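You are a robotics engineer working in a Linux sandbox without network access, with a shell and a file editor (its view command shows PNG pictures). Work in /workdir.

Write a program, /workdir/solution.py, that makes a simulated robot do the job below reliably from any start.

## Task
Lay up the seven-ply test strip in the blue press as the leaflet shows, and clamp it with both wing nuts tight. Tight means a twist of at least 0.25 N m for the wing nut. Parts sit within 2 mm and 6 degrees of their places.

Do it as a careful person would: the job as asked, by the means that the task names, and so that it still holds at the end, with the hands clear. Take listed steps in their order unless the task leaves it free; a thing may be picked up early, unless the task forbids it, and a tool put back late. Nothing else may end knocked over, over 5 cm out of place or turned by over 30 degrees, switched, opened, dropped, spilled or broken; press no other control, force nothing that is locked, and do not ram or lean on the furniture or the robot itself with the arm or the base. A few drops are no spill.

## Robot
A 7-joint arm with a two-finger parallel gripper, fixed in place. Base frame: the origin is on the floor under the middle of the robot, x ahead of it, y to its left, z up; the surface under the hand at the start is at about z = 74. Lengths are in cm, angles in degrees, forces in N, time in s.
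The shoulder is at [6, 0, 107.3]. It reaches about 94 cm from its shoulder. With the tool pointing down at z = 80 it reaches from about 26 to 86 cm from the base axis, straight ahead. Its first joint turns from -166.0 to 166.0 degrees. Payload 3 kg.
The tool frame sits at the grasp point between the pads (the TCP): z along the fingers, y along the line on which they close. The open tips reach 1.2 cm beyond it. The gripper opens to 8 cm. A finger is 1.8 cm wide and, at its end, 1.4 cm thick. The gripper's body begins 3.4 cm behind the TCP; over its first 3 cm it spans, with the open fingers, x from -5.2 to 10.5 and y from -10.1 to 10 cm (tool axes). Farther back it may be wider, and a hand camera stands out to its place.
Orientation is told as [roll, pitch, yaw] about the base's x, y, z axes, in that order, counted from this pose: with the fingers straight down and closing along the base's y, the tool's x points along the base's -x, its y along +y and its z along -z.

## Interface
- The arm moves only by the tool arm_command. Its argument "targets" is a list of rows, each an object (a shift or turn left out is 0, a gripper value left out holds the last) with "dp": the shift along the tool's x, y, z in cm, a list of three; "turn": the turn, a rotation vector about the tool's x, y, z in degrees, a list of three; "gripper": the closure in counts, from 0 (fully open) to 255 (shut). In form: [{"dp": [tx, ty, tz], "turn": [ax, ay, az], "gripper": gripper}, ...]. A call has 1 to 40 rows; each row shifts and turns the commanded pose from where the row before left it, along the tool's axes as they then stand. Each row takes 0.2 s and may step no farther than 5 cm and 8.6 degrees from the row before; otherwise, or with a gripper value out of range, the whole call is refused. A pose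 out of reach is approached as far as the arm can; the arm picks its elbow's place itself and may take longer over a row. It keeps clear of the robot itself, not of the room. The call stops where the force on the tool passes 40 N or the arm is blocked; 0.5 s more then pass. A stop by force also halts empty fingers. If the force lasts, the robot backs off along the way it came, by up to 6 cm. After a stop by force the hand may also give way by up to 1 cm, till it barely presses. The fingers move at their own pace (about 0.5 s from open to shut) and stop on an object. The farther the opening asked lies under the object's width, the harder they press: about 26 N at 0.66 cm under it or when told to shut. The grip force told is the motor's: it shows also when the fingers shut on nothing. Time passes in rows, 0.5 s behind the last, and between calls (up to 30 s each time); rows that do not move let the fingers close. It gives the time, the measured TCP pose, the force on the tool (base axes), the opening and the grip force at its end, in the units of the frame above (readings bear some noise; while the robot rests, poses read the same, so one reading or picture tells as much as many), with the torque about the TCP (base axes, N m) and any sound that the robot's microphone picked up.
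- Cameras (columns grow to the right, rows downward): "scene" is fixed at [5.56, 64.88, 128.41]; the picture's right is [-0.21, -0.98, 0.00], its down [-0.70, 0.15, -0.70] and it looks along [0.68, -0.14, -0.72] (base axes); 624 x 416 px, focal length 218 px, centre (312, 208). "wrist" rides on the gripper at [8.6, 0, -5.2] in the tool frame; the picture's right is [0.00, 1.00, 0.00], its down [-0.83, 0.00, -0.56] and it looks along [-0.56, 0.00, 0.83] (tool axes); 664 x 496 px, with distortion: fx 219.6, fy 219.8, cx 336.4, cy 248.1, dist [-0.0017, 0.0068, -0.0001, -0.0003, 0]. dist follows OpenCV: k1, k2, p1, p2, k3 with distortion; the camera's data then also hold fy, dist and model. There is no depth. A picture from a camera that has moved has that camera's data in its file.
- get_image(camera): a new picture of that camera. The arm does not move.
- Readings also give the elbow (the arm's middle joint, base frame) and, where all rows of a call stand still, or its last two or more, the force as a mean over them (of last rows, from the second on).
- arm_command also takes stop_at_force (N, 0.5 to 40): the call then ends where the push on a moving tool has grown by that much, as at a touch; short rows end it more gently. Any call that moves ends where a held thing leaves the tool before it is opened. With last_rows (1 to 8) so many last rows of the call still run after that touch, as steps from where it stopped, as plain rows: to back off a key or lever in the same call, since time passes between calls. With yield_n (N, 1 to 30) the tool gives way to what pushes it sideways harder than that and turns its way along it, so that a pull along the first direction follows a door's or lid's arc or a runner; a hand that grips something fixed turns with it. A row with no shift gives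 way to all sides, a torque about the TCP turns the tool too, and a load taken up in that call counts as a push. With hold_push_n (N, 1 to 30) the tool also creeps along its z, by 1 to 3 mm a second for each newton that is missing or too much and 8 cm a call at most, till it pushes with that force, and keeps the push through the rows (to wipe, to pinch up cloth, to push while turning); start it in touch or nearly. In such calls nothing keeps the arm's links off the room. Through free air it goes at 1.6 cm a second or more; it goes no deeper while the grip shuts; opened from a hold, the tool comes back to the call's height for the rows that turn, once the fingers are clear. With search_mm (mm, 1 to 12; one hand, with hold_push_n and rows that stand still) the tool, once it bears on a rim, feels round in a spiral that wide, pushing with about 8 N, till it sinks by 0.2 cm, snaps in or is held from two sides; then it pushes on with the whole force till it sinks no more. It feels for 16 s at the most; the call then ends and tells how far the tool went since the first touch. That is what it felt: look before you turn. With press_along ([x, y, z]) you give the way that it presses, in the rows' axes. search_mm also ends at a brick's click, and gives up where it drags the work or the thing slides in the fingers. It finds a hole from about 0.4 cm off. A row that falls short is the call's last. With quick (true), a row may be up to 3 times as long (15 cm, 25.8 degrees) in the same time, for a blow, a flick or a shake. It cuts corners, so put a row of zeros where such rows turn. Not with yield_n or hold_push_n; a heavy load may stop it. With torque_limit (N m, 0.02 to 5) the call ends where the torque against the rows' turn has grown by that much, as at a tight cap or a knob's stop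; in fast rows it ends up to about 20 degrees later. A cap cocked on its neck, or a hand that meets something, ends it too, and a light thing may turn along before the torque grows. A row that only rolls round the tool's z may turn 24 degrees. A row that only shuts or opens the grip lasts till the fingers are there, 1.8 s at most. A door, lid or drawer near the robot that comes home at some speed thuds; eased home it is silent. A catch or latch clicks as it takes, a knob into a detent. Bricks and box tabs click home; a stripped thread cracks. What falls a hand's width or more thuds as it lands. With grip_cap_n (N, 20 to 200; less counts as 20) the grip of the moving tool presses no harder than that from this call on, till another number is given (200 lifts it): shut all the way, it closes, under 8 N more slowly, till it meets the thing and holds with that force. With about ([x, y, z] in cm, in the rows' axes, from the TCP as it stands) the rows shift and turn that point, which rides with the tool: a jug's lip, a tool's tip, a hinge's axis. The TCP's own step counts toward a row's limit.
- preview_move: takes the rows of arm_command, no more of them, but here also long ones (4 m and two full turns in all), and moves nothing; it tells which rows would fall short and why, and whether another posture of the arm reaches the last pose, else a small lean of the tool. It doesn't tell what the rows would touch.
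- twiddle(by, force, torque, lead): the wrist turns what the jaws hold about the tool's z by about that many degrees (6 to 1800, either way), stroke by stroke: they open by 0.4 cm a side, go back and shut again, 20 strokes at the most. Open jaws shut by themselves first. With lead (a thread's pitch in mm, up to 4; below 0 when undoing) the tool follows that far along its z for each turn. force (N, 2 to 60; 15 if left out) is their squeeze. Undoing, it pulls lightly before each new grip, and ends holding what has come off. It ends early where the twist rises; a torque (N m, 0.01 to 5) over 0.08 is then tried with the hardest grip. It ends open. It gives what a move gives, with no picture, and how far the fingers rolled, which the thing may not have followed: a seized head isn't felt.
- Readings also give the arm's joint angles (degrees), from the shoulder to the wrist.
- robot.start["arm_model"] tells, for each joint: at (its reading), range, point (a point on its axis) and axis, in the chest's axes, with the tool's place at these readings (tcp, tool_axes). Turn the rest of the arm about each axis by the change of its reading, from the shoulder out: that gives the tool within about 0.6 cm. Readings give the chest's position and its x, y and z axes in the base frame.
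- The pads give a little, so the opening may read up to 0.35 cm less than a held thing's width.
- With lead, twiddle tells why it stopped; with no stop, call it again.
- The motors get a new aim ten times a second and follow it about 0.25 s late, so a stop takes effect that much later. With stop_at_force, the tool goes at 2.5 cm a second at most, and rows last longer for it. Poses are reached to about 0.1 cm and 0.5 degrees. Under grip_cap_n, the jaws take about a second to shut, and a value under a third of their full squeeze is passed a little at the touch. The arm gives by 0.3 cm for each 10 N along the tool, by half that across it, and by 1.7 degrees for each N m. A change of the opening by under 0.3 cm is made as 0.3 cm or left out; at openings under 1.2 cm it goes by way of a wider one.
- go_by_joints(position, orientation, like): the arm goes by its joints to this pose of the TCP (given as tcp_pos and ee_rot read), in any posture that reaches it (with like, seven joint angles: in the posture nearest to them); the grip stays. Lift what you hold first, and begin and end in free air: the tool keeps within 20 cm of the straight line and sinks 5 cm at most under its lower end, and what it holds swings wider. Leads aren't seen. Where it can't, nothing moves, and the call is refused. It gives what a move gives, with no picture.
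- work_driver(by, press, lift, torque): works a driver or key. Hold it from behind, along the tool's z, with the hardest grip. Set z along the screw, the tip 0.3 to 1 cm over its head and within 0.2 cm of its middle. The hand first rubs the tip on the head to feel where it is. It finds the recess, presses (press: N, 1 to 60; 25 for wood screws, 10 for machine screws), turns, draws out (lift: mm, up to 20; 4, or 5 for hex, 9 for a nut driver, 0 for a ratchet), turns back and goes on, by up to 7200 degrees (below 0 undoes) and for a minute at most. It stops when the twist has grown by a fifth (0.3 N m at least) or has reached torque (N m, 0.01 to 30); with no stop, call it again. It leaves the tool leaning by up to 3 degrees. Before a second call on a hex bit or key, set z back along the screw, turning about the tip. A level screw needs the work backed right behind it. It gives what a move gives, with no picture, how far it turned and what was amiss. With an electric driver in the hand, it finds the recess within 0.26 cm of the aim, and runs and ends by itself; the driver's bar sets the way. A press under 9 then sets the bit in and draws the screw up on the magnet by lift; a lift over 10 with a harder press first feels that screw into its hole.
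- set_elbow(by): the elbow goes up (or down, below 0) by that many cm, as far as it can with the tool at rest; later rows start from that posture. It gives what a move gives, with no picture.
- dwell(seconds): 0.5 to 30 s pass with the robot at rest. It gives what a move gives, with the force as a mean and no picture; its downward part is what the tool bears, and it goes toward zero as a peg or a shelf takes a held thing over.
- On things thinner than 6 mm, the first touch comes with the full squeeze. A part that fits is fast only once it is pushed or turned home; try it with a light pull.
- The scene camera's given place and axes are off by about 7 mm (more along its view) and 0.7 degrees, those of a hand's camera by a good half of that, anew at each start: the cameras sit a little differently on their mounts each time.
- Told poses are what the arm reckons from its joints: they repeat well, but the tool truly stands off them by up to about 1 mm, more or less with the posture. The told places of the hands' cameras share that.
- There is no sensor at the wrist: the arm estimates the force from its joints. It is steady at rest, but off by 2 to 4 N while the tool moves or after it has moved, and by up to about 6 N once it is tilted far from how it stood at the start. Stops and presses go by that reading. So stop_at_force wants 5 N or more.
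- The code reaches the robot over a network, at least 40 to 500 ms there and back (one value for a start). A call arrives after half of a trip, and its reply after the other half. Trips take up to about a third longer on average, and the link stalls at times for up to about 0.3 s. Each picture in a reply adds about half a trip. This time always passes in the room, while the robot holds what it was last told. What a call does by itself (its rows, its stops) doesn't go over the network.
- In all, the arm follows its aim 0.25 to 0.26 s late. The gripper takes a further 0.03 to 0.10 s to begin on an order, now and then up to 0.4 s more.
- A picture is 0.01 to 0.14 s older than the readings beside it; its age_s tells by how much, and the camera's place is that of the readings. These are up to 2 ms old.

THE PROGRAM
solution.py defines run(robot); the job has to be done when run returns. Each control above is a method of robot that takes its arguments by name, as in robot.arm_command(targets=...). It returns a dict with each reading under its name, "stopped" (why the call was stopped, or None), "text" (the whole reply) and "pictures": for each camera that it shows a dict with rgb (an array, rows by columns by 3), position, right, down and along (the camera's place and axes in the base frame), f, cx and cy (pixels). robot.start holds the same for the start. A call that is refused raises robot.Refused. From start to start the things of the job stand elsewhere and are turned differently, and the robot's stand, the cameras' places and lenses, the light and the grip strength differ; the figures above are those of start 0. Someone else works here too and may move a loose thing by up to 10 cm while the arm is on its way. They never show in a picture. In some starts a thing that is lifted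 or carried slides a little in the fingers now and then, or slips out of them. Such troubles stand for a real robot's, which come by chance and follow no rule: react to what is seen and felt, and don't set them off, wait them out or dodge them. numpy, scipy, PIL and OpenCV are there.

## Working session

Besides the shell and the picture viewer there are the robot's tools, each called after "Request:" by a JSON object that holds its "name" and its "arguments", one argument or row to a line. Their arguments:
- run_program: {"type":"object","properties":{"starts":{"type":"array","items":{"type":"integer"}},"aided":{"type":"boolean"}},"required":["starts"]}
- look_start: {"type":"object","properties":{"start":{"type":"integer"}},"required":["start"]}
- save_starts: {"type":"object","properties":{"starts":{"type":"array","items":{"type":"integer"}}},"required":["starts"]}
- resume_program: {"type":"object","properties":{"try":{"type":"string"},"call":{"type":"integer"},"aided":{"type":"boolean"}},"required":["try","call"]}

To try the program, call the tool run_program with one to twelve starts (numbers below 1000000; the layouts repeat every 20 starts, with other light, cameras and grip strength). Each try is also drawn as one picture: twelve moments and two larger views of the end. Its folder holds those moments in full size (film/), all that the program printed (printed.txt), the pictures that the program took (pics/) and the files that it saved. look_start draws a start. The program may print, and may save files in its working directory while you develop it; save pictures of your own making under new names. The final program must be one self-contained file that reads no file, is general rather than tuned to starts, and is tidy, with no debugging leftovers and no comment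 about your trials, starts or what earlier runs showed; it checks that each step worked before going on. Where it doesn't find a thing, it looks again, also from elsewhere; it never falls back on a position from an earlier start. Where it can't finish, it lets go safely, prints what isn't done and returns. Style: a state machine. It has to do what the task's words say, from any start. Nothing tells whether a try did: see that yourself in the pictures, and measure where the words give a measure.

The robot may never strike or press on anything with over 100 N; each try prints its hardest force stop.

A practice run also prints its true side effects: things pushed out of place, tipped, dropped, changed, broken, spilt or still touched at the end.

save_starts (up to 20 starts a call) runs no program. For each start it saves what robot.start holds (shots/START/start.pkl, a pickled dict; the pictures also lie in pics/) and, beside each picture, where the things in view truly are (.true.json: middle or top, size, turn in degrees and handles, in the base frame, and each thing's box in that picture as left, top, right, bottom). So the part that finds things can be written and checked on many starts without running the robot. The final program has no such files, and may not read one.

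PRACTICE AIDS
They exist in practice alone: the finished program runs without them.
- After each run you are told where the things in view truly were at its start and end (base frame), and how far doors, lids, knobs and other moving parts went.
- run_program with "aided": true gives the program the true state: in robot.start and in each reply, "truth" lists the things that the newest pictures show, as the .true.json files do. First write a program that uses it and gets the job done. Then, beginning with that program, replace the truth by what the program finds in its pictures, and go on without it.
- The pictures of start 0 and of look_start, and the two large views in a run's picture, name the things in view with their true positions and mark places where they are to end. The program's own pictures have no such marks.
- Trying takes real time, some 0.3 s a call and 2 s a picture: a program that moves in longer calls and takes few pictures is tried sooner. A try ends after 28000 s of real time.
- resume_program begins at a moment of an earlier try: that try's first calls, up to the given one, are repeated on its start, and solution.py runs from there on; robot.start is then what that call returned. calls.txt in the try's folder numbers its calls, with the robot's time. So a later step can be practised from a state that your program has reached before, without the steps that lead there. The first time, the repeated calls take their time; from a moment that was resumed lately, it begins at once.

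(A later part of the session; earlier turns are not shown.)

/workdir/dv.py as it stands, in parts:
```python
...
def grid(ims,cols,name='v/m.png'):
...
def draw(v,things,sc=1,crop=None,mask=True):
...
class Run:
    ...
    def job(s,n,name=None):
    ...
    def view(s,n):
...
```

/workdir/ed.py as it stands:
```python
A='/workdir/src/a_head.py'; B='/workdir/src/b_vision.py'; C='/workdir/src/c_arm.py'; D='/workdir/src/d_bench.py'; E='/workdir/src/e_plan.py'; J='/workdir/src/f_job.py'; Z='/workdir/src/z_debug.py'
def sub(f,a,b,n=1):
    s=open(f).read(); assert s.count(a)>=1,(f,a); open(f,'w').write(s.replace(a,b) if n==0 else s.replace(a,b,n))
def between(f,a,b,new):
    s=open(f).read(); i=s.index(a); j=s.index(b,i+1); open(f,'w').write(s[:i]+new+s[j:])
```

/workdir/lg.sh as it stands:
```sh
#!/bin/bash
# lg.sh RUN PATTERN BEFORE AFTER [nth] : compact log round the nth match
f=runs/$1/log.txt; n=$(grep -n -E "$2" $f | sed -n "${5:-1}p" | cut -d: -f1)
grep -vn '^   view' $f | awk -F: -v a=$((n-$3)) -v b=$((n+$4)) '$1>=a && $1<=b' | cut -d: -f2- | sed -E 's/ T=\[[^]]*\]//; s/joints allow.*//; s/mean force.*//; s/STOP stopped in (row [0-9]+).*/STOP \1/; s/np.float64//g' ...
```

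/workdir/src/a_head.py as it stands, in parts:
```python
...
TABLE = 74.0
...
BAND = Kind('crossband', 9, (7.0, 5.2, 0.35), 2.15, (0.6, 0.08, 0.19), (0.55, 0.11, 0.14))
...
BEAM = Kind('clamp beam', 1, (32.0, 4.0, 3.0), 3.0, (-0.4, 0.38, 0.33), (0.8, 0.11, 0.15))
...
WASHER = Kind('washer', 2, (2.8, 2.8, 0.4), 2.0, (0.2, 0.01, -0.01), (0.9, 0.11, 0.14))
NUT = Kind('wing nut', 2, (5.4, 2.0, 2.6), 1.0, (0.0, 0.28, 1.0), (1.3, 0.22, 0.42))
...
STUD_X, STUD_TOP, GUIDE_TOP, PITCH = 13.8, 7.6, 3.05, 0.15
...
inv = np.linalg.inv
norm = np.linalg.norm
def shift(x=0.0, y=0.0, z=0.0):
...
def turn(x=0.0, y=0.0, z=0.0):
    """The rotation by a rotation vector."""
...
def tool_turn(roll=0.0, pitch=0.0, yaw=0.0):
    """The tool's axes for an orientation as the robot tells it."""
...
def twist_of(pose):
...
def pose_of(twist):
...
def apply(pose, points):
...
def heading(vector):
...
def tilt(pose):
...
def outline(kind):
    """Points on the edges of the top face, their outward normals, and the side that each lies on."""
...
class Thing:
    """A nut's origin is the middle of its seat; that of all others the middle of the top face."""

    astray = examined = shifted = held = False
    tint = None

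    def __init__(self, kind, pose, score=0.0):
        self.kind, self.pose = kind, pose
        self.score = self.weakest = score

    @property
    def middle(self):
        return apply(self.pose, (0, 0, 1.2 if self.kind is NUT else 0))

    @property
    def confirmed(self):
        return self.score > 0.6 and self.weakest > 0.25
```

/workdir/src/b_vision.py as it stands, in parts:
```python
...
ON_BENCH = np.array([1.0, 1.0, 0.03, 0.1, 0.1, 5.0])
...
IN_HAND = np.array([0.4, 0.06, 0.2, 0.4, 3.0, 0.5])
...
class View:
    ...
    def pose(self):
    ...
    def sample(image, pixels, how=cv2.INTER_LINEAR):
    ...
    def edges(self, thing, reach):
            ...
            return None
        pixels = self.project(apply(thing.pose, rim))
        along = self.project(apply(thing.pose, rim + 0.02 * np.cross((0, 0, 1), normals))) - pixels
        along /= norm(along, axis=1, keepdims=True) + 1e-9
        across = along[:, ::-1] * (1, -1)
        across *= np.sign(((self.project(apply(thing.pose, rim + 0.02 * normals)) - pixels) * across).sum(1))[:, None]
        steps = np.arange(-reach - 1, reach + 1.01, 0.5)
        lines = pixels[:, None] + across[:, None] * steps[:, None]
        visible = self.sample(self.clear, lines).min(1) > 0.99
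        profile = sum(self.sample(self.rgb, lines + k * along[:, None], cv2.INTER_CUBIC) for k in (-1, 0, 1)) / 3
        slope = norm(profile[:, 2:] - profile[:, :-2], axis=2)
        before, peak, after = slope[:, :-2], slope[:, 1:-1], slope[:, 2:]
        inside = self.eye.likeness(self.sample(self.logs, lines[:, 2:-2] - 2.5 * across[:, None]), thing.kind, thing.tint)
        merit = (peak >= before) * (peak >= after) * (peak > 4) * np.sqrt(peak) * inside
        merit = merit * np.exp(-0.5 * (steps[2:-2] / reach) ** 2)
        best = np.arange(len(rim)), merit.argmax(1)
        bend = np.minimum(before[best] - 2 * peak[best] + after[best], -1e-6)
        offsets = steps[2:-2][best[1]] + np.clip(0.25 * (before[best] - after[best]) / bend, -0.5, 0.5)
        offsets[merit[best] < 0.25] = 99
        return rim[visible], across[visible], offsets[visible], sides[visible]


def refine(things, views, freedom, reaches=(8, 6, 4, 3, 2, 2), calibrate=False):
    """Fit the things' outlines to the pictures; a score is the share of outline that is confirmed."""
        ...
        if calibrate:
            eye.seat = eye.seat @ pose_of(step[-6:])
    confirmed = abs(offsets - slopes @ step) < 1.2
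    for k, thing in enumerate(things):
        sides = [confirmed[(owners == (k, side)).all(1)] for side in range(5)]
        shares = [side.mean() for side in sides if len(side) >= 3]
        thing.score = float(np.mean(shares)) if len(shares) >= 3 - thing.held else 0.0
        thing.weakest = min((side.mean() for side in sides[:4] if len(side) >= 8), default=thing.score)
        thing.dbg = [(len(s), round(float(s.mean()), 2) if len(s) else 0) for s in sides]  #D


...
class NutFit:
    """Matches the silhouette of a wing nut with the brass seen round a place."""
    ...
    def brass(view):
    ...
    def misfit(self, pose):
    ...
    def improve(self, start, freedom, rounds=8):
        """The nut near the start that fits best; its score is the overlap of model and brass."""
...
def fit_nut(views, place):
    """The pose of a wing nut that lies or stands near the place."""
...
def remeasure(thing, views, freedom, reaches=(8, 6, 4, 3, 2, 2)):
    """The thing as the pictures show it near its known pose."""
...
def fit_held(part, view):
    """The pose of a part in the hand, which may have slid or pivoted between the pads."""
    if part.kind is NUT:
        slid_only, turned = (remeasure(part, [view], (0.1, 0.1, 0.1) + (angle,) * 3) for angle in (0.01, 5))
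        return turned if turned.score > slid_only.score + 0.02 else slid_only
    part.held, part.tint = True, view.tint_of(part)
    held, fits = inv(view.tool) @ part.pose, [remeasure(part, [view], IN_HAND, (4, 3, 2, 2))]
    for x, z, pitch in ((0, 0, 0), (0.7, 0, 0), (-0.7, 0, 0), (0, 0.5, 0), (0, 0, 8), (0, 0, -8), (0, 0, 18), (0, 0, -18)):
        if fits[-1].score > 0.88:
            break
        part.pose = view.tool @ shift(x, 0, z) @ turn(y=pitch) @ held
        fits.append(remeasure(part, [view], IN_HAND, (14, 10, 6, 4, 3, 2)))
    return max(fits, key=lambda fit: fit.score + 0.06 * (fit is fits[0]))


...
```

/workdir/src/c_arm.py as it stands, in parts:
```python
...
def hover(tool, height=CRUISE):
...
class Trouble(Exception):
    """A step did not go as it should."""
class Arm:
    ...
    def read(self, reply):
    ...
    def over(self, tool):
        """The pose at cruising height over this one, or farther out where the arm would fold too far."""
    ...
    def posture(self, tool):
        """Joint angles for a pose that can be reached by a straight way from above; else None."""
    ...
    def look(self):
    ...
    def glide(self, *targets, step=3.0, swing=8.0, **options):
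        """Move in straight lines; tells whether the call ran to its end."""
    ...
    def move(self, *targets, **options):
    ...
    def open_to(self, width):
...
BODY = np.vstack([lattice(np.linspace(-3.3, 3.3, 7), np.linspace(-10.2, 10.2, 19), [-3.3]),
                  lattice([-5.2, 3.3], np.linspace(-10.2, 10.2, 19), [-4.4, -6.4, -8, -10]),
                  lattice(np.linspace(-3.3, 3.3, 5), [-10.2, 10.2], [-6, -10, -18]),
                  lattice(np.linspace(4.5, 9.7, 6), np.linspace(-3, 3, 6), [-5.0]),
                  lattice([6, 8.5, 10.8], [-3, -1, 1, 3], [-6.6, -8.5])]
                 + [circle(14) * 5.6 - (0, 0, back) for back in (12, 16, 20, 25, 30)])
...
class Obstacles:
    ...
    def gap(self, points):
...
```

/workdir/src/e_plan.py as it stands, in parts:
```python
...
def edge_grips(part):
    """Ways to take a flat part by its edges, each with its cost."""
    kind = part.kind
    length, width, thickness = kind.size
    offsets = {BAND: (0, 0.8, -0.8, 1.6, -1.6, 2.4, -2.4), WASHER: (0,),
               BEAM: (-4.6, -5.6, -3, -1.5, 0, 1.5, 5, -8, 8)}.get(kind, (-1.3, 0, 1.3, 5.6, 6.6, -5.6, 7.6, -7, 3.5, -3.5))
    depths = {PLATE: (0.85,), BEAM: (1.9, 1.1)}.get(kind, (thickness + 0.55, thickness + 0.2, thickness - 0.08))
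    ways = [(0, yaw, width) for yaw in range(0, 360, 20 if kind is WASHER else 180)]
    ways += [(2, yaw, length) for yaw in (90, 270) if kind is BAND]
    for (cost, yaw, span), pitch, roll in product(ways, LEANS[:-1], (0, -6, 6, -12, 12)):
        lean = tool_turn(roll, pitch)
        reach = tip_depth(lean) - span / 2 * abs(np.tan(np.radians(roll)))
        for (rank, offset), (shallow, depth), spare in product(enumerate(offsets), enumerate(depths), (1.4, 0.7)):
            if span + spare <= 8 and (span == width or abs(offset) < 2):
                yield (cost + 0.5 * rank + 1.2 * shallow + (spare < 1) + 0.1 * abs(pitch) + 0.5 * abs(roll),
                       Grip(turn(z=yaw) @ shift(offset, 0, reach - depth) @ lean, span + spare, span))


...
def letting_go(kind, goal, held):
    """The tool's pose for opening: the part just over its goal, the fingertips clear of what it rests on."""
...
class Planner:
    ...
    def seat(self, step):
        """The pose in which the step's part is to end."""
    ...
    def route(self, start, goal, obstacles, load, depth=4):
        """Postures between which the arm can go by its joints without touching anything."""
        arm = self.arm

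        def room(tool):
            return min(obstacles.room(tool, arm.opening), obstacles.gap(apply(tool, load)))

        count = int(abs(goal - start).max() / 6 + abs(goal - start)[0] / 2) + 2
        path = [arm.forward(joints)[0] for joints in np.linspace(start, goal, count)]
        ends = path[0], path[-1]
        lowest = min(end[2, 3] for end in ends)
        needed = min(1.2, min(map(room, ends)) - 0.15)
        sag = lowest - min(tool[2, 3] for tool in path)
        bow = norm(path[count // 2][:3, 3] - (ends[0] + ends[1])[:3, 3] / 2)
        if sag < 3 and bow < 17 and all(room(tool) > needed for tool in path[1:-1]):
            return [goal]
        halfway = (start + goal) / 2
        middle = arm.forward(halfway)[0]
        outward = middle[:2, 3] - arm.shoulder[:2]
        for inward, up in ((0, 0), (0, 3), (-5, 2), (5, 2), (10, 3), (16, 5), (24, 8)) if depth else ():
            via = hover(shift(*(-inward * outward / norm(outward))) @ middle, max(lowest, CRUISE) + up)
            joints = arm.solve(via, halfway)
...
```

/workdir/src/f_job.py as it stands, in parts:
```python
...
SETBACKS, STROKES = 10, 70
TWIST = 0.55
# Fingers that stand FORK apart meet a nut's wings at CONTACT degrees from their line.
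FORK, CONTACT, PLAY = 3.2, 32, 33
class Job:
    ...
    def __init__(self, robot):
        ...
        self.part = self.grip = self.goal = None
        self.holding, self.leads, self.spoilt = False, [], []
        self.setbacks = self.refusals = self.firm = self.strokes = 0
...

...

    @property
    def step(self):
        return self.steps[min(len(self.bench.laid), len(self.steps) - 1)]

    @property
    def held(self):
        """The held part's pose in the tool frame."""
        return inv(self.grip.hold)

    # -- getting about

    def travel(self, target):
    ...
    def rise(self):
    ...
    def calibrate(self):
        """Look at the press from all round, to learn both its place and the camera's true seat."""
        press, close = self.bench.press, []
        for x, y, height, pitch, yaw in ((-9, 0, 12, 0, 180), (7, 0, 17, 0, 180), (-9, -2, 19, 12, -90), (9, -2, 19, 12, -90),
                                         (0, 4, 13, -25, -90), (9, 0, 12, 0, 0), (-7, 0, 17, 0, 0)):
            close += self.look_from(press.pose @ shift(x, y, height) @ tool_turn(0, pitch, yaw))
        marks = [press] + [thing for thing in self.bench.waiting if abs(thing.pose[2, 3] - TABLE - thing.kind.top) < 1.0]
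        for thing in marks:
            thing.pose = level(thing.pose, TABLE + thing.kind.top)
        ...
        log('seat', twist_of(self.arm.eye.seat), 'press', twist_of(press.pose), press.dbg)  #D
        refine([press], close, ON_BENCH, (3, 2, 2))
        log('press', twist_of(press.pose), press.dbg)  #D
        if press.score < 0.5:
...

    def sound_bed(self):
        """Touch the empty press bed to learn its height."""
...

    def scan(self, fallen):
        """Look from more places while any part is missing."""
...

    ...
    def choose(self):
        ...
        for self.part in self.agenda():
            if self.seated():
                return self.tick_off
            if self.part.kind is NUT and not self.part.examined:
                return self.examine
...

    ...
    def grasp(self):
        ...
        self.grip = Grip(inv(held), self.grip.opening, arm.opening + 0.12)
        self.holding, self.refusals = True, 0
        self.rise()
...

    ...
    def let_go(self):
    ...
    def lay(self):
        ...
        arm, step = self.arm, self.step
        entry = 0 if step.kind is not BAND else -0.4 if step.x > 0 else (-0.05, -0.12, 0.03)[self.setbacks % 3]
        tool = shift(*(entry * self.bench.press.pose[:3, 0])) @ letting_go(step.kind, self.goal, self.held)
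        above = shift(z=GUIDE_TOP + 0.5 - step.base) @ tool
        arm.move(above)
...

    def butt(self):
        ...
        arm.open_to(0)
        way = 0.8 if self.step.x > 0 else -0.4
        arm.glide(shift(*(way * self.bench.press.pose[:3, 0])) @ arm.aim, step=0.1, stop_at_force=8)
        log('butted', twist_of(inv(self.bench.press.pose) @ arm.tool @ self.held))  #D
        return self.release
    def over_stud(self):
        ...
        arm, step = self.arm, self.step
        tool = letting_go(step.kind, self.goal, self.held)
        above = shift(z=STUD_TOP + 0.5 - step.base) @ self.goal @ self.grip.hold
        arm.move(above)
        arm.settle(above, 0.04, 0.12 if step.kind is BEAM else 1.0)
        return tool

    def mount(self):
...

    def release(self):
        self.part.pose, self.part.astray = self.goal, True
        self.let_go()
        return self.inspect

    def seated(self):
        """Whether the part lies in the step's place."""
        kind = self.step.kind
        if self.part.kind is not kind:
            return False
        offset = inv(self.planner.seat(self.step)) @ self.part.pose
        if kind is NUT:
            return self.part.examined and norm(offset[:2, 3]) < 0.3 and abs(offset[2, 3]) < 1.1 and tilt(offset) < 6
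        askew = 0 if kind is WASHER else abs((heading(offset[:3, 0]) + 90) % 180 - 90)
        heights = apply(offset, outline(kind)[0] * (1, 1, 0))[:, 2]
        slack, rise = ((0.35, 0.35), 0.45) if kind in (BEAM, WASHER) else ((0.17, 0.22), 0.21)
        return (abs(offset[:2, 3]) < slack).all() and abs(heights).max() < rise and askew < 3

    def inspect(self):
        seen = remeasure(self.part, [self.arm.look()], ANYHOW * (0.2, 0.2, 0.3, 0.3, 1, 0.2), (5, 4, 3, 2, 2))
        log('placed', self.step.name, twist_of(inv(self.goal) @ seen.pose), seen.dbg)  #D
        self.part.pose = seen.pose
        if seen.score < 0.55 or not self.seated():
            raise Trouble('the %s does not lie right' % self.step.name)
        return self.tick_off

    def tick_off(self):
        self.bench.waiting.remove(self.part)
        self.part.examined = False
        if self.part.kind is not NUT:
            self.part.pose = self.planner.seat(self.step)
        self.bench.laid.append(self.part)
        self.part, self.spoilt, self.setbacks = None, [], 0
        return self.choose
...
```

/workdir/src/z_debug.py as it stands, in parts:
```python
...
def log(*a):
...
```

View /workdir/v/m.png

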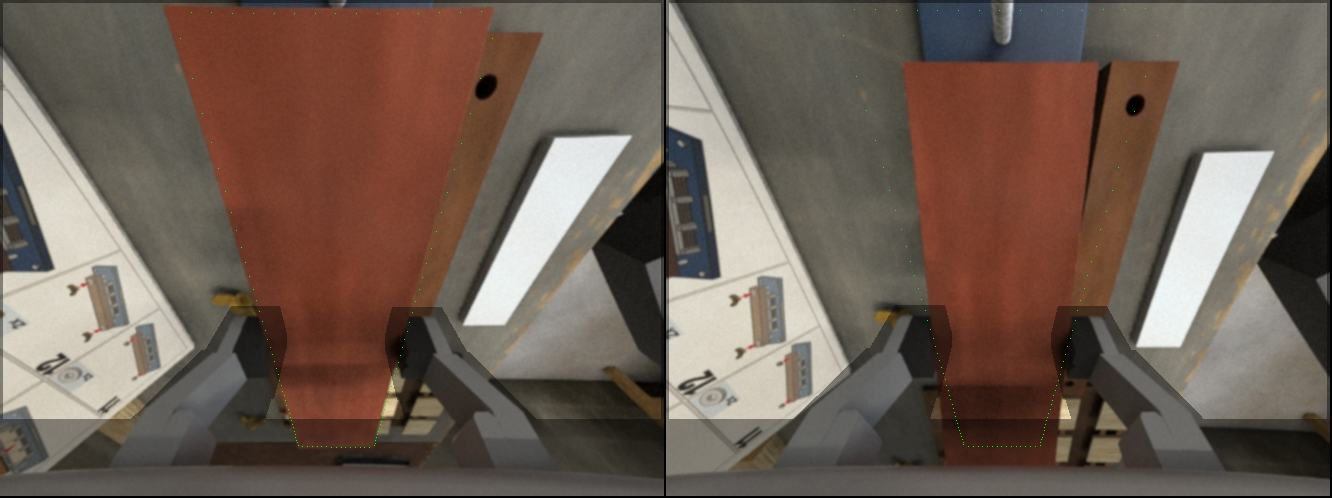

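```bash
cd /workdir && ./lg.sh 021_start3 'not where it was' 8 24; ./lg.sh 021_start14 'not where it was' 6 3; ./lg.sh 021_start10 'can be taken' 12 20
```

```text
  grip crossband inf None
  grip crossband 0.01 (array([37.35, 40.  , 75.26,  0.  , -0.  , 89.2 ]), 6.6)
== approach [3 laid] after call 85 t=177 cpu=56
   #86 go_ t=183 p=[37.3, 40.02, 87.6] r=[0.0, 0.0, 89.1] F=[2.7, -1.9, 0.0] w=6.17 g=0  
   #87 arm t=184 p=[37.32, 40.01, 87.61] r=[0.0, 0.0, 89.1] F=[2.7, -1.8, 0.1] w=6.56 g=0  
  locate [37.51 40.39 75.08 -0.01 -0.01 89.16] 0.3333333333333333 [(15, 1.0), (21, 0.0), (0, 0), (21, 0.0), (0, 0)]
  TROUBLE the crossband is not where it was
== recover [3 laid] after call 88 t=184 cpu=56
   #89 dwe t=185 p=[37.32, 40.01, 87.61] r=[0.0, 0.0, 89.1] F=[2.7, -1.8, 0.2] w=6.56 g=0  
== search [3 laid] after call 89 t=185 cpu=56
   #90 arm t=186 p=[37.32, 40.01, 87.61] r=[0.0, 0.0, 89.1] F=[2.8, -2.0, -0.1] w=7.97 g=0  
   #91 go_ t=190 p=[37.3, 40.01, 92.02] r=[0.3, -0.1, -38.2] F=[1.6, -1.4, -0.5] w=7.97 g=0  
   #93 go_ t=194 p=[37.37, 40.03, 91.97] r=[0.1, 0.1, 52.1] F=[2.9, -1.6, 1.4] w=7.97 g=0  
   #95 go_ t=197 p=[37.31, 39.99, 91.99] r=[0.0, -0.2, 141.8] F=[1.2, -0.5, 0.9] w=7.97 g=0  
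  spot crossband 0.98 1.00 [37.47 39.68 76.13 -1.81 -1.74 89.54]
  spot crossband 0.98 1.00 [37.47 39.68 76.13 -1.81 -1.74 89.54]
  spot crossband 0.98 1.00 [37.47 39.68 76.13 -1.81 -1.74 89.54]
  spot crossband 0.93 1.00 [37.47 39.68 76.13 -1.81 -1.74 89.54]
  spot crossband 0.79 1.00 [45.81 39.97 76.12 -0.83 -0.6  94.43]
  spot crossband 0.79 1.00 [45.81 39.97 76.12 -0.83 -0.61 94.43]
  spot crossband 0.74 1.00 [45.81 39.97 76.12 -0.83 -0.61 94.43]
  spot crossband 0.72 1.00 [37.47 39.68 76.13 -1.8  -1.74 89.54]
== choose [3 laid] after call 96 t=197 cpu=64
  grip crossband 0.02 (array([37.46, 39.68, 76.43, -1.81, -1.74, 89.54]), 6.6)
== approach [3 laid] after call 96 t=197 cpu=65
== approach [3 laid] after call 86 t=166 cpu=43
   #87 go_ t=170 p=[18.25, 49.94, 87.65] r=[-0.1, -0.2, 140.0] F=[-1.8, -0.7, -2.7] w=6.18 g=0  
   #88 arm t=172 p=[18.14, 49.94, 87.65] r=[-0.1, -0.2, 140.1] F=[-1.2, -1.6, -3.5] w=6.58 g=0  
  locate [ 18.85  49.95  76.95   0.    -0.01 139.61] 0.3333333333333333 [(15, 1.0), (21, 0.0), (0, 0), (21, 0.0), (0, 0)]
  TROUBLE the crossband is not where it was
== recover [3 laid] after call 89 t=172 cpu=43
   #90 dwe t=173 p=[18.15, 49.94, 87.66] r=[-0.1, -0.2, 140.0] F=[-1.2, -1.7, -3.6] w=6.58 g=0  
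== search [3 laid] after call 90 t=173 cpu=43
   #272 arm t=486 p=[46.6, 43.29, 79.05] r=[0.1, -0.1, 134.7] F=[-0.5, -1.0, 0.7] w=5.11 g=29  
  let go [-0.01 -0.01  2.92  0.1  -0.09 -0.14]
== release [12 laid] after call 272 t=486 cpu=84
   #273 arm t=487 p=[46.59, 43.28, 79.05] r=[0.1, -0.1, 134.7] F=[-0.4, -1.0, 0.8] w=6.28 g=0  
   #274 arm t=489 p=[46.58, 43.21, 87.6] r=[0.1, -0.1, 134.7] F=[-0.6, -1.0, 0.1] w=6.28 g=0  
== inspect [12 laid] after call 274 t=489 cpu=84
  placed face veneer of ply 7 [-0.02  0.01 -0.04 -0.04  0.17  0.09] [(15, 1.0), (40, 1.0), (15, 0.87), (40, 0.9), (0, 0)]
== tick_off [12 laid] after call 275 t=489 cpu=84
== choose [13 laid] after call 275 t=489 cpu=84
  grip pressure plate inf None
  TROUBLE no pressure plate can be taken
== recover [13 laid] after call 275 t=489 cpu=84
   #276 dwe t=491 p=[46.58, 43.28, 87.6] r=[0.1, -0.1, 134.7] F=[-0.5, -1.0, 0.3] w=6.28 g=0  
== search [13 laid] after call 276 t=491 cpu=84
   #277 arm t=492 p=[46.58, 43.28, 87.6] r=[0.1, -0.1, 134.7] F=[-0.5, -1.2, 0.5] w=8.00 g=0  
   #278 go_ t=494 p=[30.79, 35.0, 91.98] r=[-0.3, -0.1, 144.6] F=[-0.4, -1.2, -0.4] w=8.00 g=0  
   #280 go_ t=497 p=[30.81, 35.05, 92.03] r=[0.1, -0.1, 54.7] F=[0.0, -0.5, -0.4] w=8.00 g=0  
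   #282 go_ t=501 p=[30.83, 35.02, 92.02] r=[0.2, 0.1, -35.3] F=[-0.3, -0.8, 0.4] w=8.00 g=0  
  spot pressure plate 1.00 1.00 [ 30.54  34.62  74.89   0.18   0.03 128.53]
  spot pressure plate 0.45 1.00 [ 30.54  34.62  74.89   0.18   0.03 128.53]
  spot pressure plate 0.41 0.26 [ 31.66  33.59  78.17 -22.59 -27.75 128.85]
  spot pressure plate 0.40 0.23 [ 31.57  36.24  82.62  -5.87  -9.93 128.47]
  spot pressure plate 0.40 0.24 [ 27.28  35.45  82.01   0.87   1.7  134.68]
  spot pressure plate 0.39 0.29 [ 25.34  41.    75.98   0.53 -21.62 126.07]
  spot pressure plate 0.39 0.23 [ 20.49  22.58  75.47 -13.41  -8.17  90.81]
```

```bash
cd /workdir && cat > t5.py <<'E'
from dv import *
for s in (2,3,4,7,8,9,10,11,12,13,14,15):
    r=Run('021_start%d'%s); n=[x[0] for x in r.S if x[1]=='choose'][0]; j=r.job(n,'choose')
    print(s,[(t.kind.name[:5],round(t.pose[2,3]-TABLE-t.kind.top,2),round(tilt(t.pose),1),round(t.score,2)) for t in j.bench.waiting if t.kind is not NUT and abs(t.pose[2,3]-TABLE-t.kind.top)>0.12])
E
python t5.py | sed 's/np.float64//g'; grep -E 'spot (cross|press)' runs/021_start3/log.txt | head -24 | cut -c1-100; grep -E 'spot pressure' runs/021_start10/log.txt | head -4 | cut -c1-100
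```

```text
2 [('nut b', (-0.13), (0.0), np.float32(0.76))]
3 [('cross', (-1.19), (0.0), np.float32(0.92)), ('cross', (-1.29), (0.0), np.float32(0.79)), ('cross', (-1.27), (0.0), np.float32(0.71)), ('cross', (-1.26), (0.0), np.float32(0.69))]
4 []
7 [('core ', (-1.25), (0.0), np.float32(0.84)), ('face ', (-1.32), (0.0), np.float32(0.84)), ('nut b', (0.45), (0.0), np.float32(0.79))]
8 [('cross', (0.16), (0.0), np.float32(0.71)), ('nut b', (-0.16), (0.0), np.float32(0.68))]
9 [('nut b', (-0.16), (0.0), np.float32(0.73))]
10 [('press', (-1.01), (0.0), np.float32(0.96))]
11 []
12 []
13 []
14 [('cross', (1.23), (0.0), np.float32(1.0)), ('cross', (1.12), (0.0), np.float32(1.0)), ('cross', (1.33), (0.0), np.float32(1.0)), ('cross', (1.21), (0.0), np.float32(1.0)), ('cross', (1.24), (0.0), np.float32(0.99)), ('cross', (1.08), (0.0), np.float32(0.98)), ('cross', (1.33), (0.0), np.float32(0.98)), ('cross', (1.14), (0.0), np.float32(0.98)), ('face ', (1.68), (0.0), np.float32(0.92)), ('face ', (1.43), (0.0), np.float32(0.91)), ('core ', (1.52), (0.0), np.float32(0.89)), ('core ', (1.32), (0.0), np.float32(0.69)), ('clamp', (1.16), (0.0), np.float32(0.65))]
15 [('cross', (1.04), (0.0), np.float32(1.0)), ('cross', (1.01), (0.0), np.float32(1.0)), ('cross', (1.01), (0.0), np.float32(1.0)), ('cross', (1.03), (0.0), np.float32(0.99)), ('cross', (1.11), (0.0), np.float32(0.96)), ('face ', (1.12), (0.0), np.float32(0.92)), ('nut b', (-0.18), (0.0), np.float32(0.8))]
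  spot press 0.67 0.72 [58.71 -5.65 74.99 -0.   -0.04 89.55]
  spot press 0.39 0.37 [ 58.68 -10.8   74.87  -0.01   0.01  89.53]
  spot press 0.36 0.23 [ 56.94   1.48  75.96  -0.    -0.   106.34]
  spot crossband 0.98 0.92 [37.35 40.   74.96  0.   -0.   89.2 ]
  spot crossband 0.91 0.80 [54.41 31.32 75.71 -0.01  0.02 90.14]
  spot crossband 0.91 0.79 [37.9  21.83 74.86  0.01  0.   90.63]
  spot crossband 0.86 0.73 [45.7  31.08 75.73 -0.01  0.01 92.06]
  spot crossband 0.84 0.76 [46.44 21.99 75.51  0.   -0.   91.77]
  spot crossband 0.83 0.78 [54.7  22.25 75.53 -0.   -0.   93.25]
  spot crossband 0.82 0.71 [45.78 40.12 74.88  0.    0.   93.97]
  spot crossband 0.80 0.73 [37.51 30.85 75.78 -0.    0.   91.56]
  spot crossband 0.68 0.69 [54.18 40.57 74.89  0.01  0.   89.02]
  spot pressure plate 0.96 0.82 [41.51  1.93 74.13 -0.    0.   92.19]
  spot crossband 0.98 1.00 [37.47 39.68 76.13 -1.81 -1.74 89.54]
  spot crossband 0.98 1.00 [37.47 39.68 76.13 -1.81 -1.74 89.54]
  spot crossband 0.98 1.00 [37.47 39.68 76.13 -1.81 -1.74 89.54]
  spot crossband 0.93 1.00 [37.47 39.68 76.13 -1.81 -1.74 89.54]
  spot crossband 0.79 1.00 [45.81 39.97 76.12 -0.83 -0.6  94.43]
  spot crossband 0.79 1.00 [45.81 39.97 76.12 -0.83 -0.61 94.43]
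  spot crossband 0.74 1.00 [45.81 39.97 76.12 -0.83 -0.61 94.43]
  spot crossband 0.72 1.00 [37.47 39.68 76.13 -1.8  -1.74 89.54]
  spot crossband 0.65 1.00 [54.74 21.76 76.17 -0.18 -0.68 93.7 ]
  spot crossband 0.58 1.00 [54.74 21.76 76.17 -0.17 -0.7  93.7 ]
  spot crossband 0.49 0.50 [ 58.7   -0.89  76.34  22.24 -25.29  89.51]
  spot pressure plate 0.99 0.96 [ 30.8   35.05  73.99  -0.03   0.01 128.35]
  spot pressure plate 0.34 0.44 [ 26.85  24.17  75.33  -0.     0.   134.8 ]
  spot pressure plate 0.33 0.36 [20.19 35.79 74.29 -0.    0.01 42.34]
  spot pressure plate 1.00 1.00 [ 30.54  34.62  74.89   0.18   0.03 128.53]
```

```bash
cd /workdir && cat > e1.py <<'E'
from ed import *
between(J,'    def sound_bed(self):','    def scan(self','''    def sound(self, x, height):
        """Touch what lies in the press with the shut fingers; tells by how much it stands over this height."""
        arm, obstacles = self.arm, self.bench.obstacles()
        tools = [self.bench.press.pose @ shift(x, 0, height + 1.2) @ tool_turn(yaw=yaw) for yaw in (0, 180)]
        ways = [(abs(joints[6] - arm.joints[6]), tool) for tool in tools for joints in [arm.posture(tool)]
                if joints is not None and obstacles.gap(apply(tool, BODY)) > 0.5]
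        if not ways:
            raise Trouble('the press is out of reach')
        tool = min(ways, key=lambda way: way[0])[1]
        self.travel(arm.over(tool))
        arm.open_to(0)
        arm.move(hover(tool, self.bench.press.pose[2, 3] + GUIDE_TOP + 3.2))
        if arm.glide(shift(z=0.7) @ tool, step=0.4, stop_at_force=9):
            arm.glide(shift(z=-0.8) @ tool, step=0.06, stop_at_force=7)
        error = arm.tool[2, 3] - tool[2, 3]
        log('sound', round(error, 2))  #D
        self.rise()
        return error

    def sound_bed(self):
        """Touch the empty press bed to learn its height."""
        error = self.sound(0, 0)
        if abs(error) > 0.4:
            raise Trouble('the press bed is not where it was seen')
        self.bench.press.pose = shift(z=error) @ self.bench.press.pose
        return self.take_stock

''')
sub(J,"""        press, close = self.bench.press, []
""","""        bench, press, close = self.bench, self.bench.press, []
""")
sub(J,"""        marks = [press] + [thing for thing in self.bench.waiting if abs(thing.pose[2, 3] - TABLE - thing.kind.top) < 1.0]
""","""        marks = [press] + bench.waiting
""")
sub(J,"""        refine([press], close, ON_BENCH, (3, 2, 2))
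""","""        bench.waiting = [thing for thing in bench.waiting if thing.confirmed]
        refine([press], close, ON_BENCH, (3, 2, 2))
""")
# seated / inspect
between(J,'    def release(self):','    def tick_off','''    def release(self):
        self.part.pose, self.part.astray = self.goal, True
        self.let_go()
        return self.inspect

    def seated(self):
        """Whether the part looks to be in the step's place."""
        kind = self.step.kind
        if self.part.kind is not kind:
            return False
        offset = inv(self.planner.seat(self.step)) @ self.part.pose
        if kind is NUT:
            return self.part.examined and norm(offset[:2, 3]) < 0.3 and abs(offset[2, 3]) < 1.1 and tilt(offset) < 6
        askew = 0 if kind is WASHER else abs((heading(offset[:3, 0]) + 90) % 180 - 90)
        heights = apply(offset, outline(kind)[0] * (1, 1, 0))[:, 2]
        return norm(offset[:2, 3]) < 0.5 and abs(heights).max() < 0.5 and askew < 3

    def inspect(self):
        """Look whether a part is on its stud, or feel whether it lies flat on the stack; a crossband at its joint."""
        step = self.step
        if step.kind in (BEAM, WASHER):
            seen = remeasure(self.part, [self.arm.look()], ON_BENCH * (0.2, 0.2, 3, 3, 3, 0.2), (5, 4, 3, 2, 2))
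            log('placed', step.name, twist_of(inv(self.goal) @ seen.pose), seen.dbg)  #D
            self.part.pose = seen.pose
            self.refuted = seen.score < 0.5 or not self.seated()
        else:
            x = step.x + 2.3 * (step.kind is BAND and step.x < 1)
            self.refuted = abs(self.sound(x, step.base + step.kind.size[2])) > 0.17
        if self.refuted:
            raise Trouble('the %s does not lie right' % step.name)
        return self.tick_off

''')
sub(J,"""            if self.seated():
                return self.tick_off
""","""            if self.seated() and self.part.kind in (BEAM, WASHER, NUT):
                return self.tick_off
            if self.seated() and not self.refuted:
                return self.inspect
""")
sub(J,"self.holding, self.refusals = True, 0","self.holding, self.refuted, self.refusals = True, False, 0")
sub(J,"self.holding, self.leads, self.spoilt = False, [], []","self.holding = self.refuted = False\n        self.leads, self.spoilt = [], []")
sub(J,"self.part, self.spoilt, self.setbacks = None, [], 0","self.part, self.spoilt, self.setbacks, self.refuted = None, [], 0, False")
# band entry
sub(J,"""        entry = 0 if step.kind is not BAND else -0.4 if step.x > 0 else (-0.05, -0.12, 0.03)[self.setbacks % 3]
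        tool = shift(*(entry * self.bench.press.pose[:3, 0])) @ letting_go(step.kind, self.goal, self.held)
""","""        tool = letting_go(step.kind, self.goal, self.held)
        if step.kind is BAND:
            tool = shift(*(-ENTRY * self.butting)) @ tool
            if step.x < 0:
                tool = hover(tool, max(tool[2, 3], (self.goal @ self.grip.hold)[2, 3] + BAND.size[2] + 0.15))
""")
sub(J,"""        arm = self.arm
        arm.open_to(self.grip.width + 0.4)
        self.holding = False
""","""        arm = self.arm
        if self.step.x < 0:
            arm.glide(shift(*(2 * ENTRY * self.butting)) @ arm.aim, step=0.1, stop_at_force=7)
            log('at stop', twist_of(inv(self.bench.press.pose) @ arm.tool @ self.held))  #D
        arm.open_to(self.grip.width + 0.4)
        self.holding = False
""")
sub(J,"""        way = 0.8 if self.step.x > 0 else -0.4
        arm.glide(shift(*(way * self.bench.press.pose[:3, 0])) @ arm.aim, step=0.1, stop_at_force=8)
""","""        arm.glide(shift(*(2 * ENTRY * self.butting)) @ arm.aim, step=0.1, stop_at_force=8)
""")
sub(J,"""    # -- getting about
""",'''    @property
    def butting(self):
        """The way in which the step's crossband is slid home."""
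        return np.sign(self.step.x) * self.bench.press.pose[:3, 0]

    # -- getting about
''')
sub(J,"TWIST = 0.55\n","ENTRY, TWIST = 0.4, 0.55\n")
sub(E,"(-1.3, 0, 1.3, 5.6","(-1.5, 0, 1.3, 5.6")
# edge search near the picture's border
sub(B,"""        visible = self.sample(self.clear, lines).min(1) > 0.99
""","""        clear = self.sample(self.clear, lines) > 0.99
        visible = clear[:, abs(steps) <= 3].all(1)
""")
sub(B,"""        merit = merit * np.exp(""","""        merit = merit * clear[:, 2:-2] * np.exp(""")
sub(B,"""    return max(fits, key=lambda fit: fit.score + 0.06 * (fit is fits[0]))
""","""    return max((fit for fit in fits if fit.ends or fit is fits[0]), key=lambda fit: fit.score + 0.06 * (fit is fits[0]))
""")
sub(B,"""        thing.dbg =""","""        thing.ends = sides[0].sum() + sides[2].sum() + sides[4].sum() > 5
        thing.dbg =""")
sub(A,"astray = examined = shifted = held = False","astray = examined = shifted = held = ends = False")
E
python e1.py; ./lg.sh 021_start2 'TROUBLE' 40 22
```

```text
  nut [37.31 66.22 74.88 79.72 40.67 18.  ] tilt 89.00702665206641 [38.05 65.28 74.9 ] 0.8862192106896317
== choose [17 laid] after call 339 t=481 cpu=65
  grip wing nut 12.32 (array([  37.84,   65.55,   75.57,   39.27,   13.69, -136.93]), (3.247740027638675))
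== approach [17 laid] after call 339 t=481 cpu=76
   #340 go_ t=496 p=[37.82, 65.5, 87.58] r=[0.0, 31.9, -141.5] F=[-0.6, 1.8, 0.2] w=8.00 g=0  
   #341 arm t=497 p=[37.83, 65.55, 87.62] r=[0.0, 31.9, -141.5] F=[-1.5, 1.3, 0.7] w=3.28 g=0  
  locate [37.32 66.22 74.91 79.8  40.53 17.88] 0.8256426271166586 
   #343 arm t=498 p=[37.79, 65.57, 79.1] r=[0.0, 32.0, -141.5] F=[-2.0, 1.0, 1.4] w=3.28 g=0  
  locate [37.35 66.24 75.08 79.58 40.07 17.72] 0.8550791735616157 
== grasp [17 laid] after call 344 t=498 cpu=76
   #345 arm t=501 p=[37.92, 65.59, 75.8] r=[0.1, 31.9, -142.0] F=[-0.5, 1.2, 1.1] w=3.28 g=0  
   #346 arm t=502 p=[37.85, 65.58, 75.87] r=[0.6, 32.2, -141.8] F=[1.0, 1.4, 3.7] w=1.20 g=28  
   #347 arm t=503 p=[37.8, 65.53, 87.55] r=[0.5, 32.1, -141.8] F=[-1.2, 2.7, 0.7] w=1.18 g=28  
== carry [17 laid] after call 347 t=503 cpu=76
  in hand [-0.02  0.17 -0.04 -0.    0.    0.  ] 0.85 
   #349 go_ t=508 p=[41.71, 22.43, 87.58] r=[0.8, 32.2, 38.3] F=[1.3, 0.5, 0.3] w=1.18 g=28  
  in hand [ 0.04  0.04  0.05  0.    0.   -0.  ] 0.93 
== park [17 laid] after call 350 t=508 cpu=77
   #351 arm t=509 p=[41.75, 22.41, 77.83] r=[0.8, 32.1, 38.4] F=[-0.5, 1.2, 1.5] w=1.18 g=28  
   #352 arm t=511 p=[41.79, 22.44, 75.9] r=[0.8, 32.1, 38.4] F=[-0.8, 0.0, 1.1] w=1.18 g=28 STOP row 5
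   #353 arm t=512 p=[41.79, 22.44, 75.9] r=[0.8, 32.1, 38.4] F=[-0.9, 0.0, 0.8] w=2.29 g=0  
   #354 arm t=514 p=[41.79, 22.43, 87.67] r=[0.8, 32.0, 38.4] F=[0.4, -0.1, 1.0] w=2.29 g=0  
== choose [17 laid] after call 354 t=514 cpu=77
== examine [17 laid] after call 354 t=514 cpu=77
   #355 arm t=515 p=[41.8, 22.44, 87.65] r=[0.8, 32.1, 38.4] F=[0.6, -0.7, 0.4] w=7.96 g=0  
   #356 go_ t=518 p=[41.37, 22.86, 86.45] r=[-0.1, 0.0, -57.1] F=[0.7, 1.6, 0.5] w=7.96 g=0  
   #358 go_ t=521 p=[41.39, 22.85, 86.47] r=[-0.2, -0.1, 32.7] F=[0.0, 1.9, 1.4] w=7.96 g=0  
  nut [ 41.11  22.87  74.15 -15.19  21.31  55.34] tilt 25.141372845262016 [41.33 23.33 75.24] 0.41388069862488164
  TROUBLE the nut is not where it was
== recover [17 laid] after call 359 t=521 cpu=78
   #360 dwe t=522 p=[41.38, 22.87, 86.47] r=[-0.2, -0.1, 32.7] F=[0.0, 1.8, 1.4] w=7.96 g=0  
   #361 arm t=523 p=[41.38, 22.86, 87.58] r=[-0.2, -0.1, 32.7] F=[1.4, -0.8, 0.2] w=7.96 g=0  
== search [17 laid] after call 361 t=523 cpu=78
   #362 arm t=524 p=[41.38, 22.86, 87.57] r=[-0.2, -0.1, 32.7] F=[1.4, -0.9, 0.2] w=7.96 g=0  
   #363 go_ t=527 p=[41.44, 22.86, 92.03] r=[0.2, 0.0, -57.3] F=[0.0, 0.6, 1.2] w=7.96 g=0  
   #365 go_ t=530 p=[41.45, 22.85, 92.03] r=[0.2, -0.1, 32.9] F=[-0.9, 0.7, 0.7] w=7.96 g=0  
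   #367 go_ t=533 p=[41.39, 22.84, 92.04] r=[-0.1, 0.2, 122.9] F=[0.3, 1.2, -0.1] w=7.96 g=0  
  spot wing nut 0.24 0.92 [  41.85   22.69   75.25   47.25 -131.17  -75.87]
  spot wing nut 0.22 0.52 [ 41.78  23.49  74.34  11.73 -25.51  26.35]
  spot wing nut 0.19 0.30 [ 41.48  23.02  75.51  25.06 -12.53 120.63]
  spot wing nut 0.18 0.35 [40.3  22.79 75.33  9.13 13.77 60.72]
  spot wing nut 0.17 0.17 [ 42.42  21.67  78.17 -10.2    2.    45.03]
  spot wing nut 0.16 0.15 [ 39.76  22.33  77.37 -10.74   9.98 121.87]
  spot wing nut 0.15 0.91 [  41.87   22.7    75.24   46.95 -130.14  -76.2 ]
  spot wing nut 0.14 0.16 [42.56 21.16 79.88 -0.63  8.56 42.01]
```

```bash
cd /workdir && python - <<'E'
from ed import *
sub(B,"""        fits.append(remeasure(part, [view], IN_HAND, (14, 10, 6, 4, 3, 2)))
    return max((fit for fit in fits if fit.ends or fit is fits[0]), key=lambda fit: fit.score + 0.06 * (fit is fits[0]))
""","""        fit = remeasure(part, [view], IN_HAND, (14, 10, 6, 4, 3, 2))
        fits += [fit] * (fit.ends or not x)
    return max(fits, key=lambda fit: fit.score + 0.06 * (fit is fits[0]))
""")
sub(B,"thing.ends = sides[0].sum() + sides[2].sum() + sides[4].sum() > 5","thing.ends = bool(sides[0].sum() + sides[2].sum() + sides[4].sum() > 5)")
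E
cat > t5.py <<'E'
from dv import *
import re
for f in sorted(glob.glob('runs/01[5-9]*/log.txt')+glob.glob('runs/02*/log.txt')):
    seen=set()
    for l in open(f):
        m=re.match(r'  nut \[(.*?)\] tilt \S+ \[(.*?)\] (\S+)',l) 
        m2=re.match(r'  spot wing nut \S+ (\S+) \[(.*?)\]',l)
        if m: t=np.array(m[1].split(),float); s=float(m[3])
        elif m2: t=np.array(m2[2].split(),float); s=float(m2[1])
        else: continue
        if s>0.84:
            P=pose_of(t); k=tuple((t[:2]/3).round())
            if k in seen: continue
            seen.add(k); print('(%d %d %.2f)'%(tilt(P),np.degrees(np.arcsin(P[2,0])),Thing(NUT,P).middle[2]-74),end=' ')
E
python t5.py
```

```text
(89 0 1.74) (90 0 0.96) (0 0 1.16) (89 0 0.92) (95 0 0.92) (86 3 2.70) (2 0 1.14) (90 -1 0.93) (1 0 1.21) (89 1 0.95) (1 0 1.19) (91 -1 0.92) (91 0 2.01) (97 15 1.19) (86 0 0.96) (92 0 0.87) (93 -15 0.87) (93 -2 0.82) (119 1 0.66) (119 0 0.69) (119 0 0.74) (97 1 3.21) (91 0 0.88) (92 -6 0.75) (91 0 0.92) (90 0 0.89) (91 -13 0.80) (90 4 1.19) (14 -9 5.81) (90 0 0.88) 
```

```bash
cd /workdir && python - <<'E'
from ed import *
between(B,'def fit_nut(views, place):','def remeasure','''def fit_nut(views, place):
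    """The pose of a wing nut near the place, which may stand, lie on its hub or lean on its wing tips."""
    fit, rough = NutFit(views, place), []
    if not fit.patches:
        return Thing(NUT, shift(*place))
    for lying, span in ((0, 180), (90, 360), (119, 360)):
        starts = [shift(*place) @ turn(z=yaw) @ turn(x=lying) @ shift(z=-1.25) for yaw in range(0, span, 20)]
        starts.sort(key=lambda start: norm(fit.misfit(start)))
        rough += [fit.improve(start, (1, 1, 1, 3, 8, 5), 4) for start in starts[:span // 120 + 1]]
    return fit.improve(max(rough, key=lambda nut: nut.score).pose, (1, 1, 1, 10, 10, 15))


''')
E
cat > t5.py <<'E'
from dv import *
for s in (2,7,10,11,12):
    r=Run('021_start%d'%s); L=open(r.dir+'/log.txt').read()
    old=re.findall(r'\n  nut \[.*?\] tilt (\S+) \[.*?\] (\S+)',L); k=0
    for i,x in enumerate(r.S[:-1]):
        if x[1]=='examine':
            vs=[n for n in r.meta if x[0]<n<=r.S[i+1][0]]
            if not vs or k>=len(old): continue
            j=r.job(x[0],'examine'); t=time.time(); nut=fit_nut([r.view(n) for n in vs],j.part.middle)
            if k<6: print(s,vs,'old %d %.2f'%(float(old[k][0]),float(old[k][1])),'new %d %.2f'%(tilt(nut.pose),nut.score),nut.middle,j.part.middle,'%.1fs'%(time.time()-t))
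            k+=1
E
python t5.py
```

```text
2 [337, 339] old 89 0.89 new 89 0.89 [38.05 65.28 74.9 ] [38.02 65.41 74.87] 0.7s
2 [357, 359] old 25 0.41 new 135 0.42 [41.66 23.14 74.74] [41.41 22.85 75.14] 0.7s
2 [371, 373] old 119 0.91 new 120 0.91 [41.15 23.47 74.71] [41.16 23.48 74.67] 0.6s
2 [391, 393] old 119 0.92 new 120 0.92 [41.45 22.8  74.7 ] [41.41 22.78 74.87] 0.8s
2 [411, 413] old 119 0.92 new 120 0.92 [41.42 22.86 74.69] [41.38 22.87 74.83] 0.7s
2 [431, 433] old 120 0.91 new 120 0.91 [41.39 22.83 74.75] [41.35 22.84 74.84] 0.7s
7 [368, 370] old 89 0.91 new 89 0.91 [-4.26 63.31 74.88] [-4.34 63.42 74.8 ] 0.7s
7 [389, 391] old 8 0.39 new 7 0.39 [62.66  8.77 76.12] [62.29  8.55 76.54] 0.7s
7 [419, 421] old 26 0.14 new 141 0.12 [60.54 12.34 79.53] [60.48 12.63 79.94] 0.8s
7 [449, 451] old 95 0.12 new 143 0.13 [60.6  12.37 79.51] [60.51 12.63 79.9 ] 0.7s
7 [479, 481] old 22 0.15 new 140 0.13 [60.63 12.23 79.31] [60.6  12.48 79.76] 0.8s
7 [509, 511] old 105 0.13 new 143 0.13 [60.63 12.26 79.43] [60.56 12.54 79.84] 0.7s
10 [355, 357] old 89 0.89 new 89 0.89 [34.74 68.32 75.74] [34.61 68.23 75.76] 0.8s
10 [375, 377] old 90 0.92 new 90 0.92 [27.26 42.86 74.96] [27.26 42.78 75.  ] 0.7s
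10 [396, 398] old 0 0.88 new 0 0.88 [27.34 42.83 75.16] [27.37 42.78 75.37] 0.7s
10 [424, 426] old 89 0.91 new 89 0.91 [37.25 80.55 74.92] [37.26 80.39 75.03] 0.9s
10 [444, 446] old 91 0.92 new 91 0.92 [27.25 42.77 74.96] [27.25 42.83 75.01] 0.7s
10 [464, 466] old 0 0.88 new 137 0.68 [27.48 42.79 74.53] [27.73 42.73 75.54] 0.7s
11 [339, 341] old 86 0.83 new 85 0.83 [26.82 66.   75.84] [27.38 65.15 76.7 ] 0.9s
11 [359, 361] old 2 0.85 new 2 0.85 [35.83 27.39 75.13] [36.   27.33 75.53] 0.8s
12 [341, 343] old 90 0.92 new 90 0.92 [-5.33 68.26 74.93] [-5.44 68.34 74.81] 0.7s
12 [361, 363] old 1 0.88 new 1 0.88 [31.46 35.76 75.21] [31.83 35.54 75.48] 0.8s
12 [386, 388] old 89 0.93 new 89 0.93 [11.41 82.87 74.95] [11.4  82.92 74.91] 0.7s
12 [406, 408] old 1 0.88 new 1 0.88 [31.62 35.74 75.19] [31.55 35.65 75.44] 0.7s
```

```bash
cd /workdir && grep -E '^  (nut|grip wing|TROUBLE|in hand)|^== (park|start_thread|tick)' runs/021_start2/log.txt | tail -42 | head -34 | sed 's/np.float64//g' | cut -c1-130; cat > t5.py <<'E'
from dv import *
r=Run('021_start7'); j=r.job(387,'examine')
ims=[]
for n in (389,391):
    v=r.view(n); ims.append(draw(v,[],mask=False))
for n in (389,391):
    v=r.view(n); ims.append(cv2.cvtColor((NutFit.brass(v)*255).astype(np.uint8),cv2.COLOR_GRAY2BGR))
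grid(ims,2)
E
python t5.py
```

```text
  in hand [ 0.02 -0.02 -0.03 -0.   -0.    0.  ] 0.88 
== park [17 laid] after call 544 t=1004 cpu=347
  nut [ 40.69  22.    75.31  47.74 132.95  76.64] tilt 120.12385423171636 [41.35 22.8  74.71] 0.9122858832341857
  grip wing nut 11.22 (array([41.62, 23.14, 75.39, -3.53,  7.47, 50.48]), (6.840731201841829))
  in hand [-0.04 -0.01 -0.04 -0.    0.    0.  ] 0.49 
  in hand [-0.05  0.02 -0.09 -0.    0.    0.  ] 0.7 
== park [17 laid] after call 564 t=1059 cpu=378
  nut [  41.43   21.73   75.38    0.95 -155.27  -88.86] tilt 120.42444358952393 [41.4  22.77 74.77] 0.9185906811074143
  grip wing nut 11.18 (array([41.39, 23.2 , 75.39, -6.36,  6.24, 90.91]), (6.843590688418447))
  in hand [ 0.03 -0.01 -0.01 -0.    0.    0.  ] 0.73 
  in hand [ 0.02 -0.01 -0.02 -0.    0.   -0.  ] 0.73 
== park [17 laid] after call 584 t=1109 cpu=407
  nut [  41.34   21.83   75.39    1.47 -155.05  -88.29] tilt 120.66644014982862 [41.31 22.87 74.78] 0.9210260003592496
  grip wing nut 11.26 (array([41.29, 23.3 , 75.39,  6.39, -6.22, 91.43]), (6.844712888159634))
  in hand [-0.09 -0.02 -0.16  0.   -0.   -0.  ] 0.37 
  in hand [-0.01 -0.06 -0.16 -0.   -0.    0.  ] 0.65 
== park [17 laid] after call 604 t=1164 cpu=438
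  nut [ 40.56  22.35  75.34  65.56 118.45  69.03] tilt 119.61659489844529 [41.44 22.91 74.74] 0.9078798213373274
  grip wing nut 11.22 (array([  41.81,   23.14,   75.28,    0.  ,    0.  , -147.84]), (6.8408742176869195))
  in hand [ 0.01  0.02 -0.15 -1.95  4.76  0.59] 0.92 
  in hand [ 0.03 -0.04 -0.02  0.    0.   -0.  ] 0.9 
== park [17 laid] after call 624 t=1217 cpu=462
  nut [ 41.79  24.14  74.8  115.6   -5.58 -21.39] tilt 114.60675653747572 [41.43 23.11 74.3 ] 0.3687562449582972
  TROUBLE the nut is not where it was
  nut [ 45.61  63.01  74.62  35.94   9.13 144.26] tilt 27.75864166267797 [46.17 63.   75.68] 0.5992879044771385
  TROUBLE the nut is not where it was
  nut [ 44.58  63.6   77.52  73.02 -59.66  -8.  ] tilt 94.19123234514075 [43.74 62.75 77.43] 0.20424649557631078
  TROUBLE the nut is not where it was
  nut [ 43.33  63.67  78.36 114.42 -55.59  17.12] tilt 126.28148139048312 [43.16 62.72 77.65] 0.19992934776321372
  TROUBLE the nut is not where it was
  nut [ 45.6   62.95  74.64  36.89   7.91 145.68] tilt 28.064047223396543 [46.17 62.92 75.7 ] 0.5840318163877266
  TROUBLE the nut is not where it was
  nut [ 45.85  64.14  75.04  62.42  -4.37 -21.76] tilt 62.14997621618142 [45.56 63.12 75.6 ] 0.42526864235756806
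  TROUBLE the nut is not where it was
```

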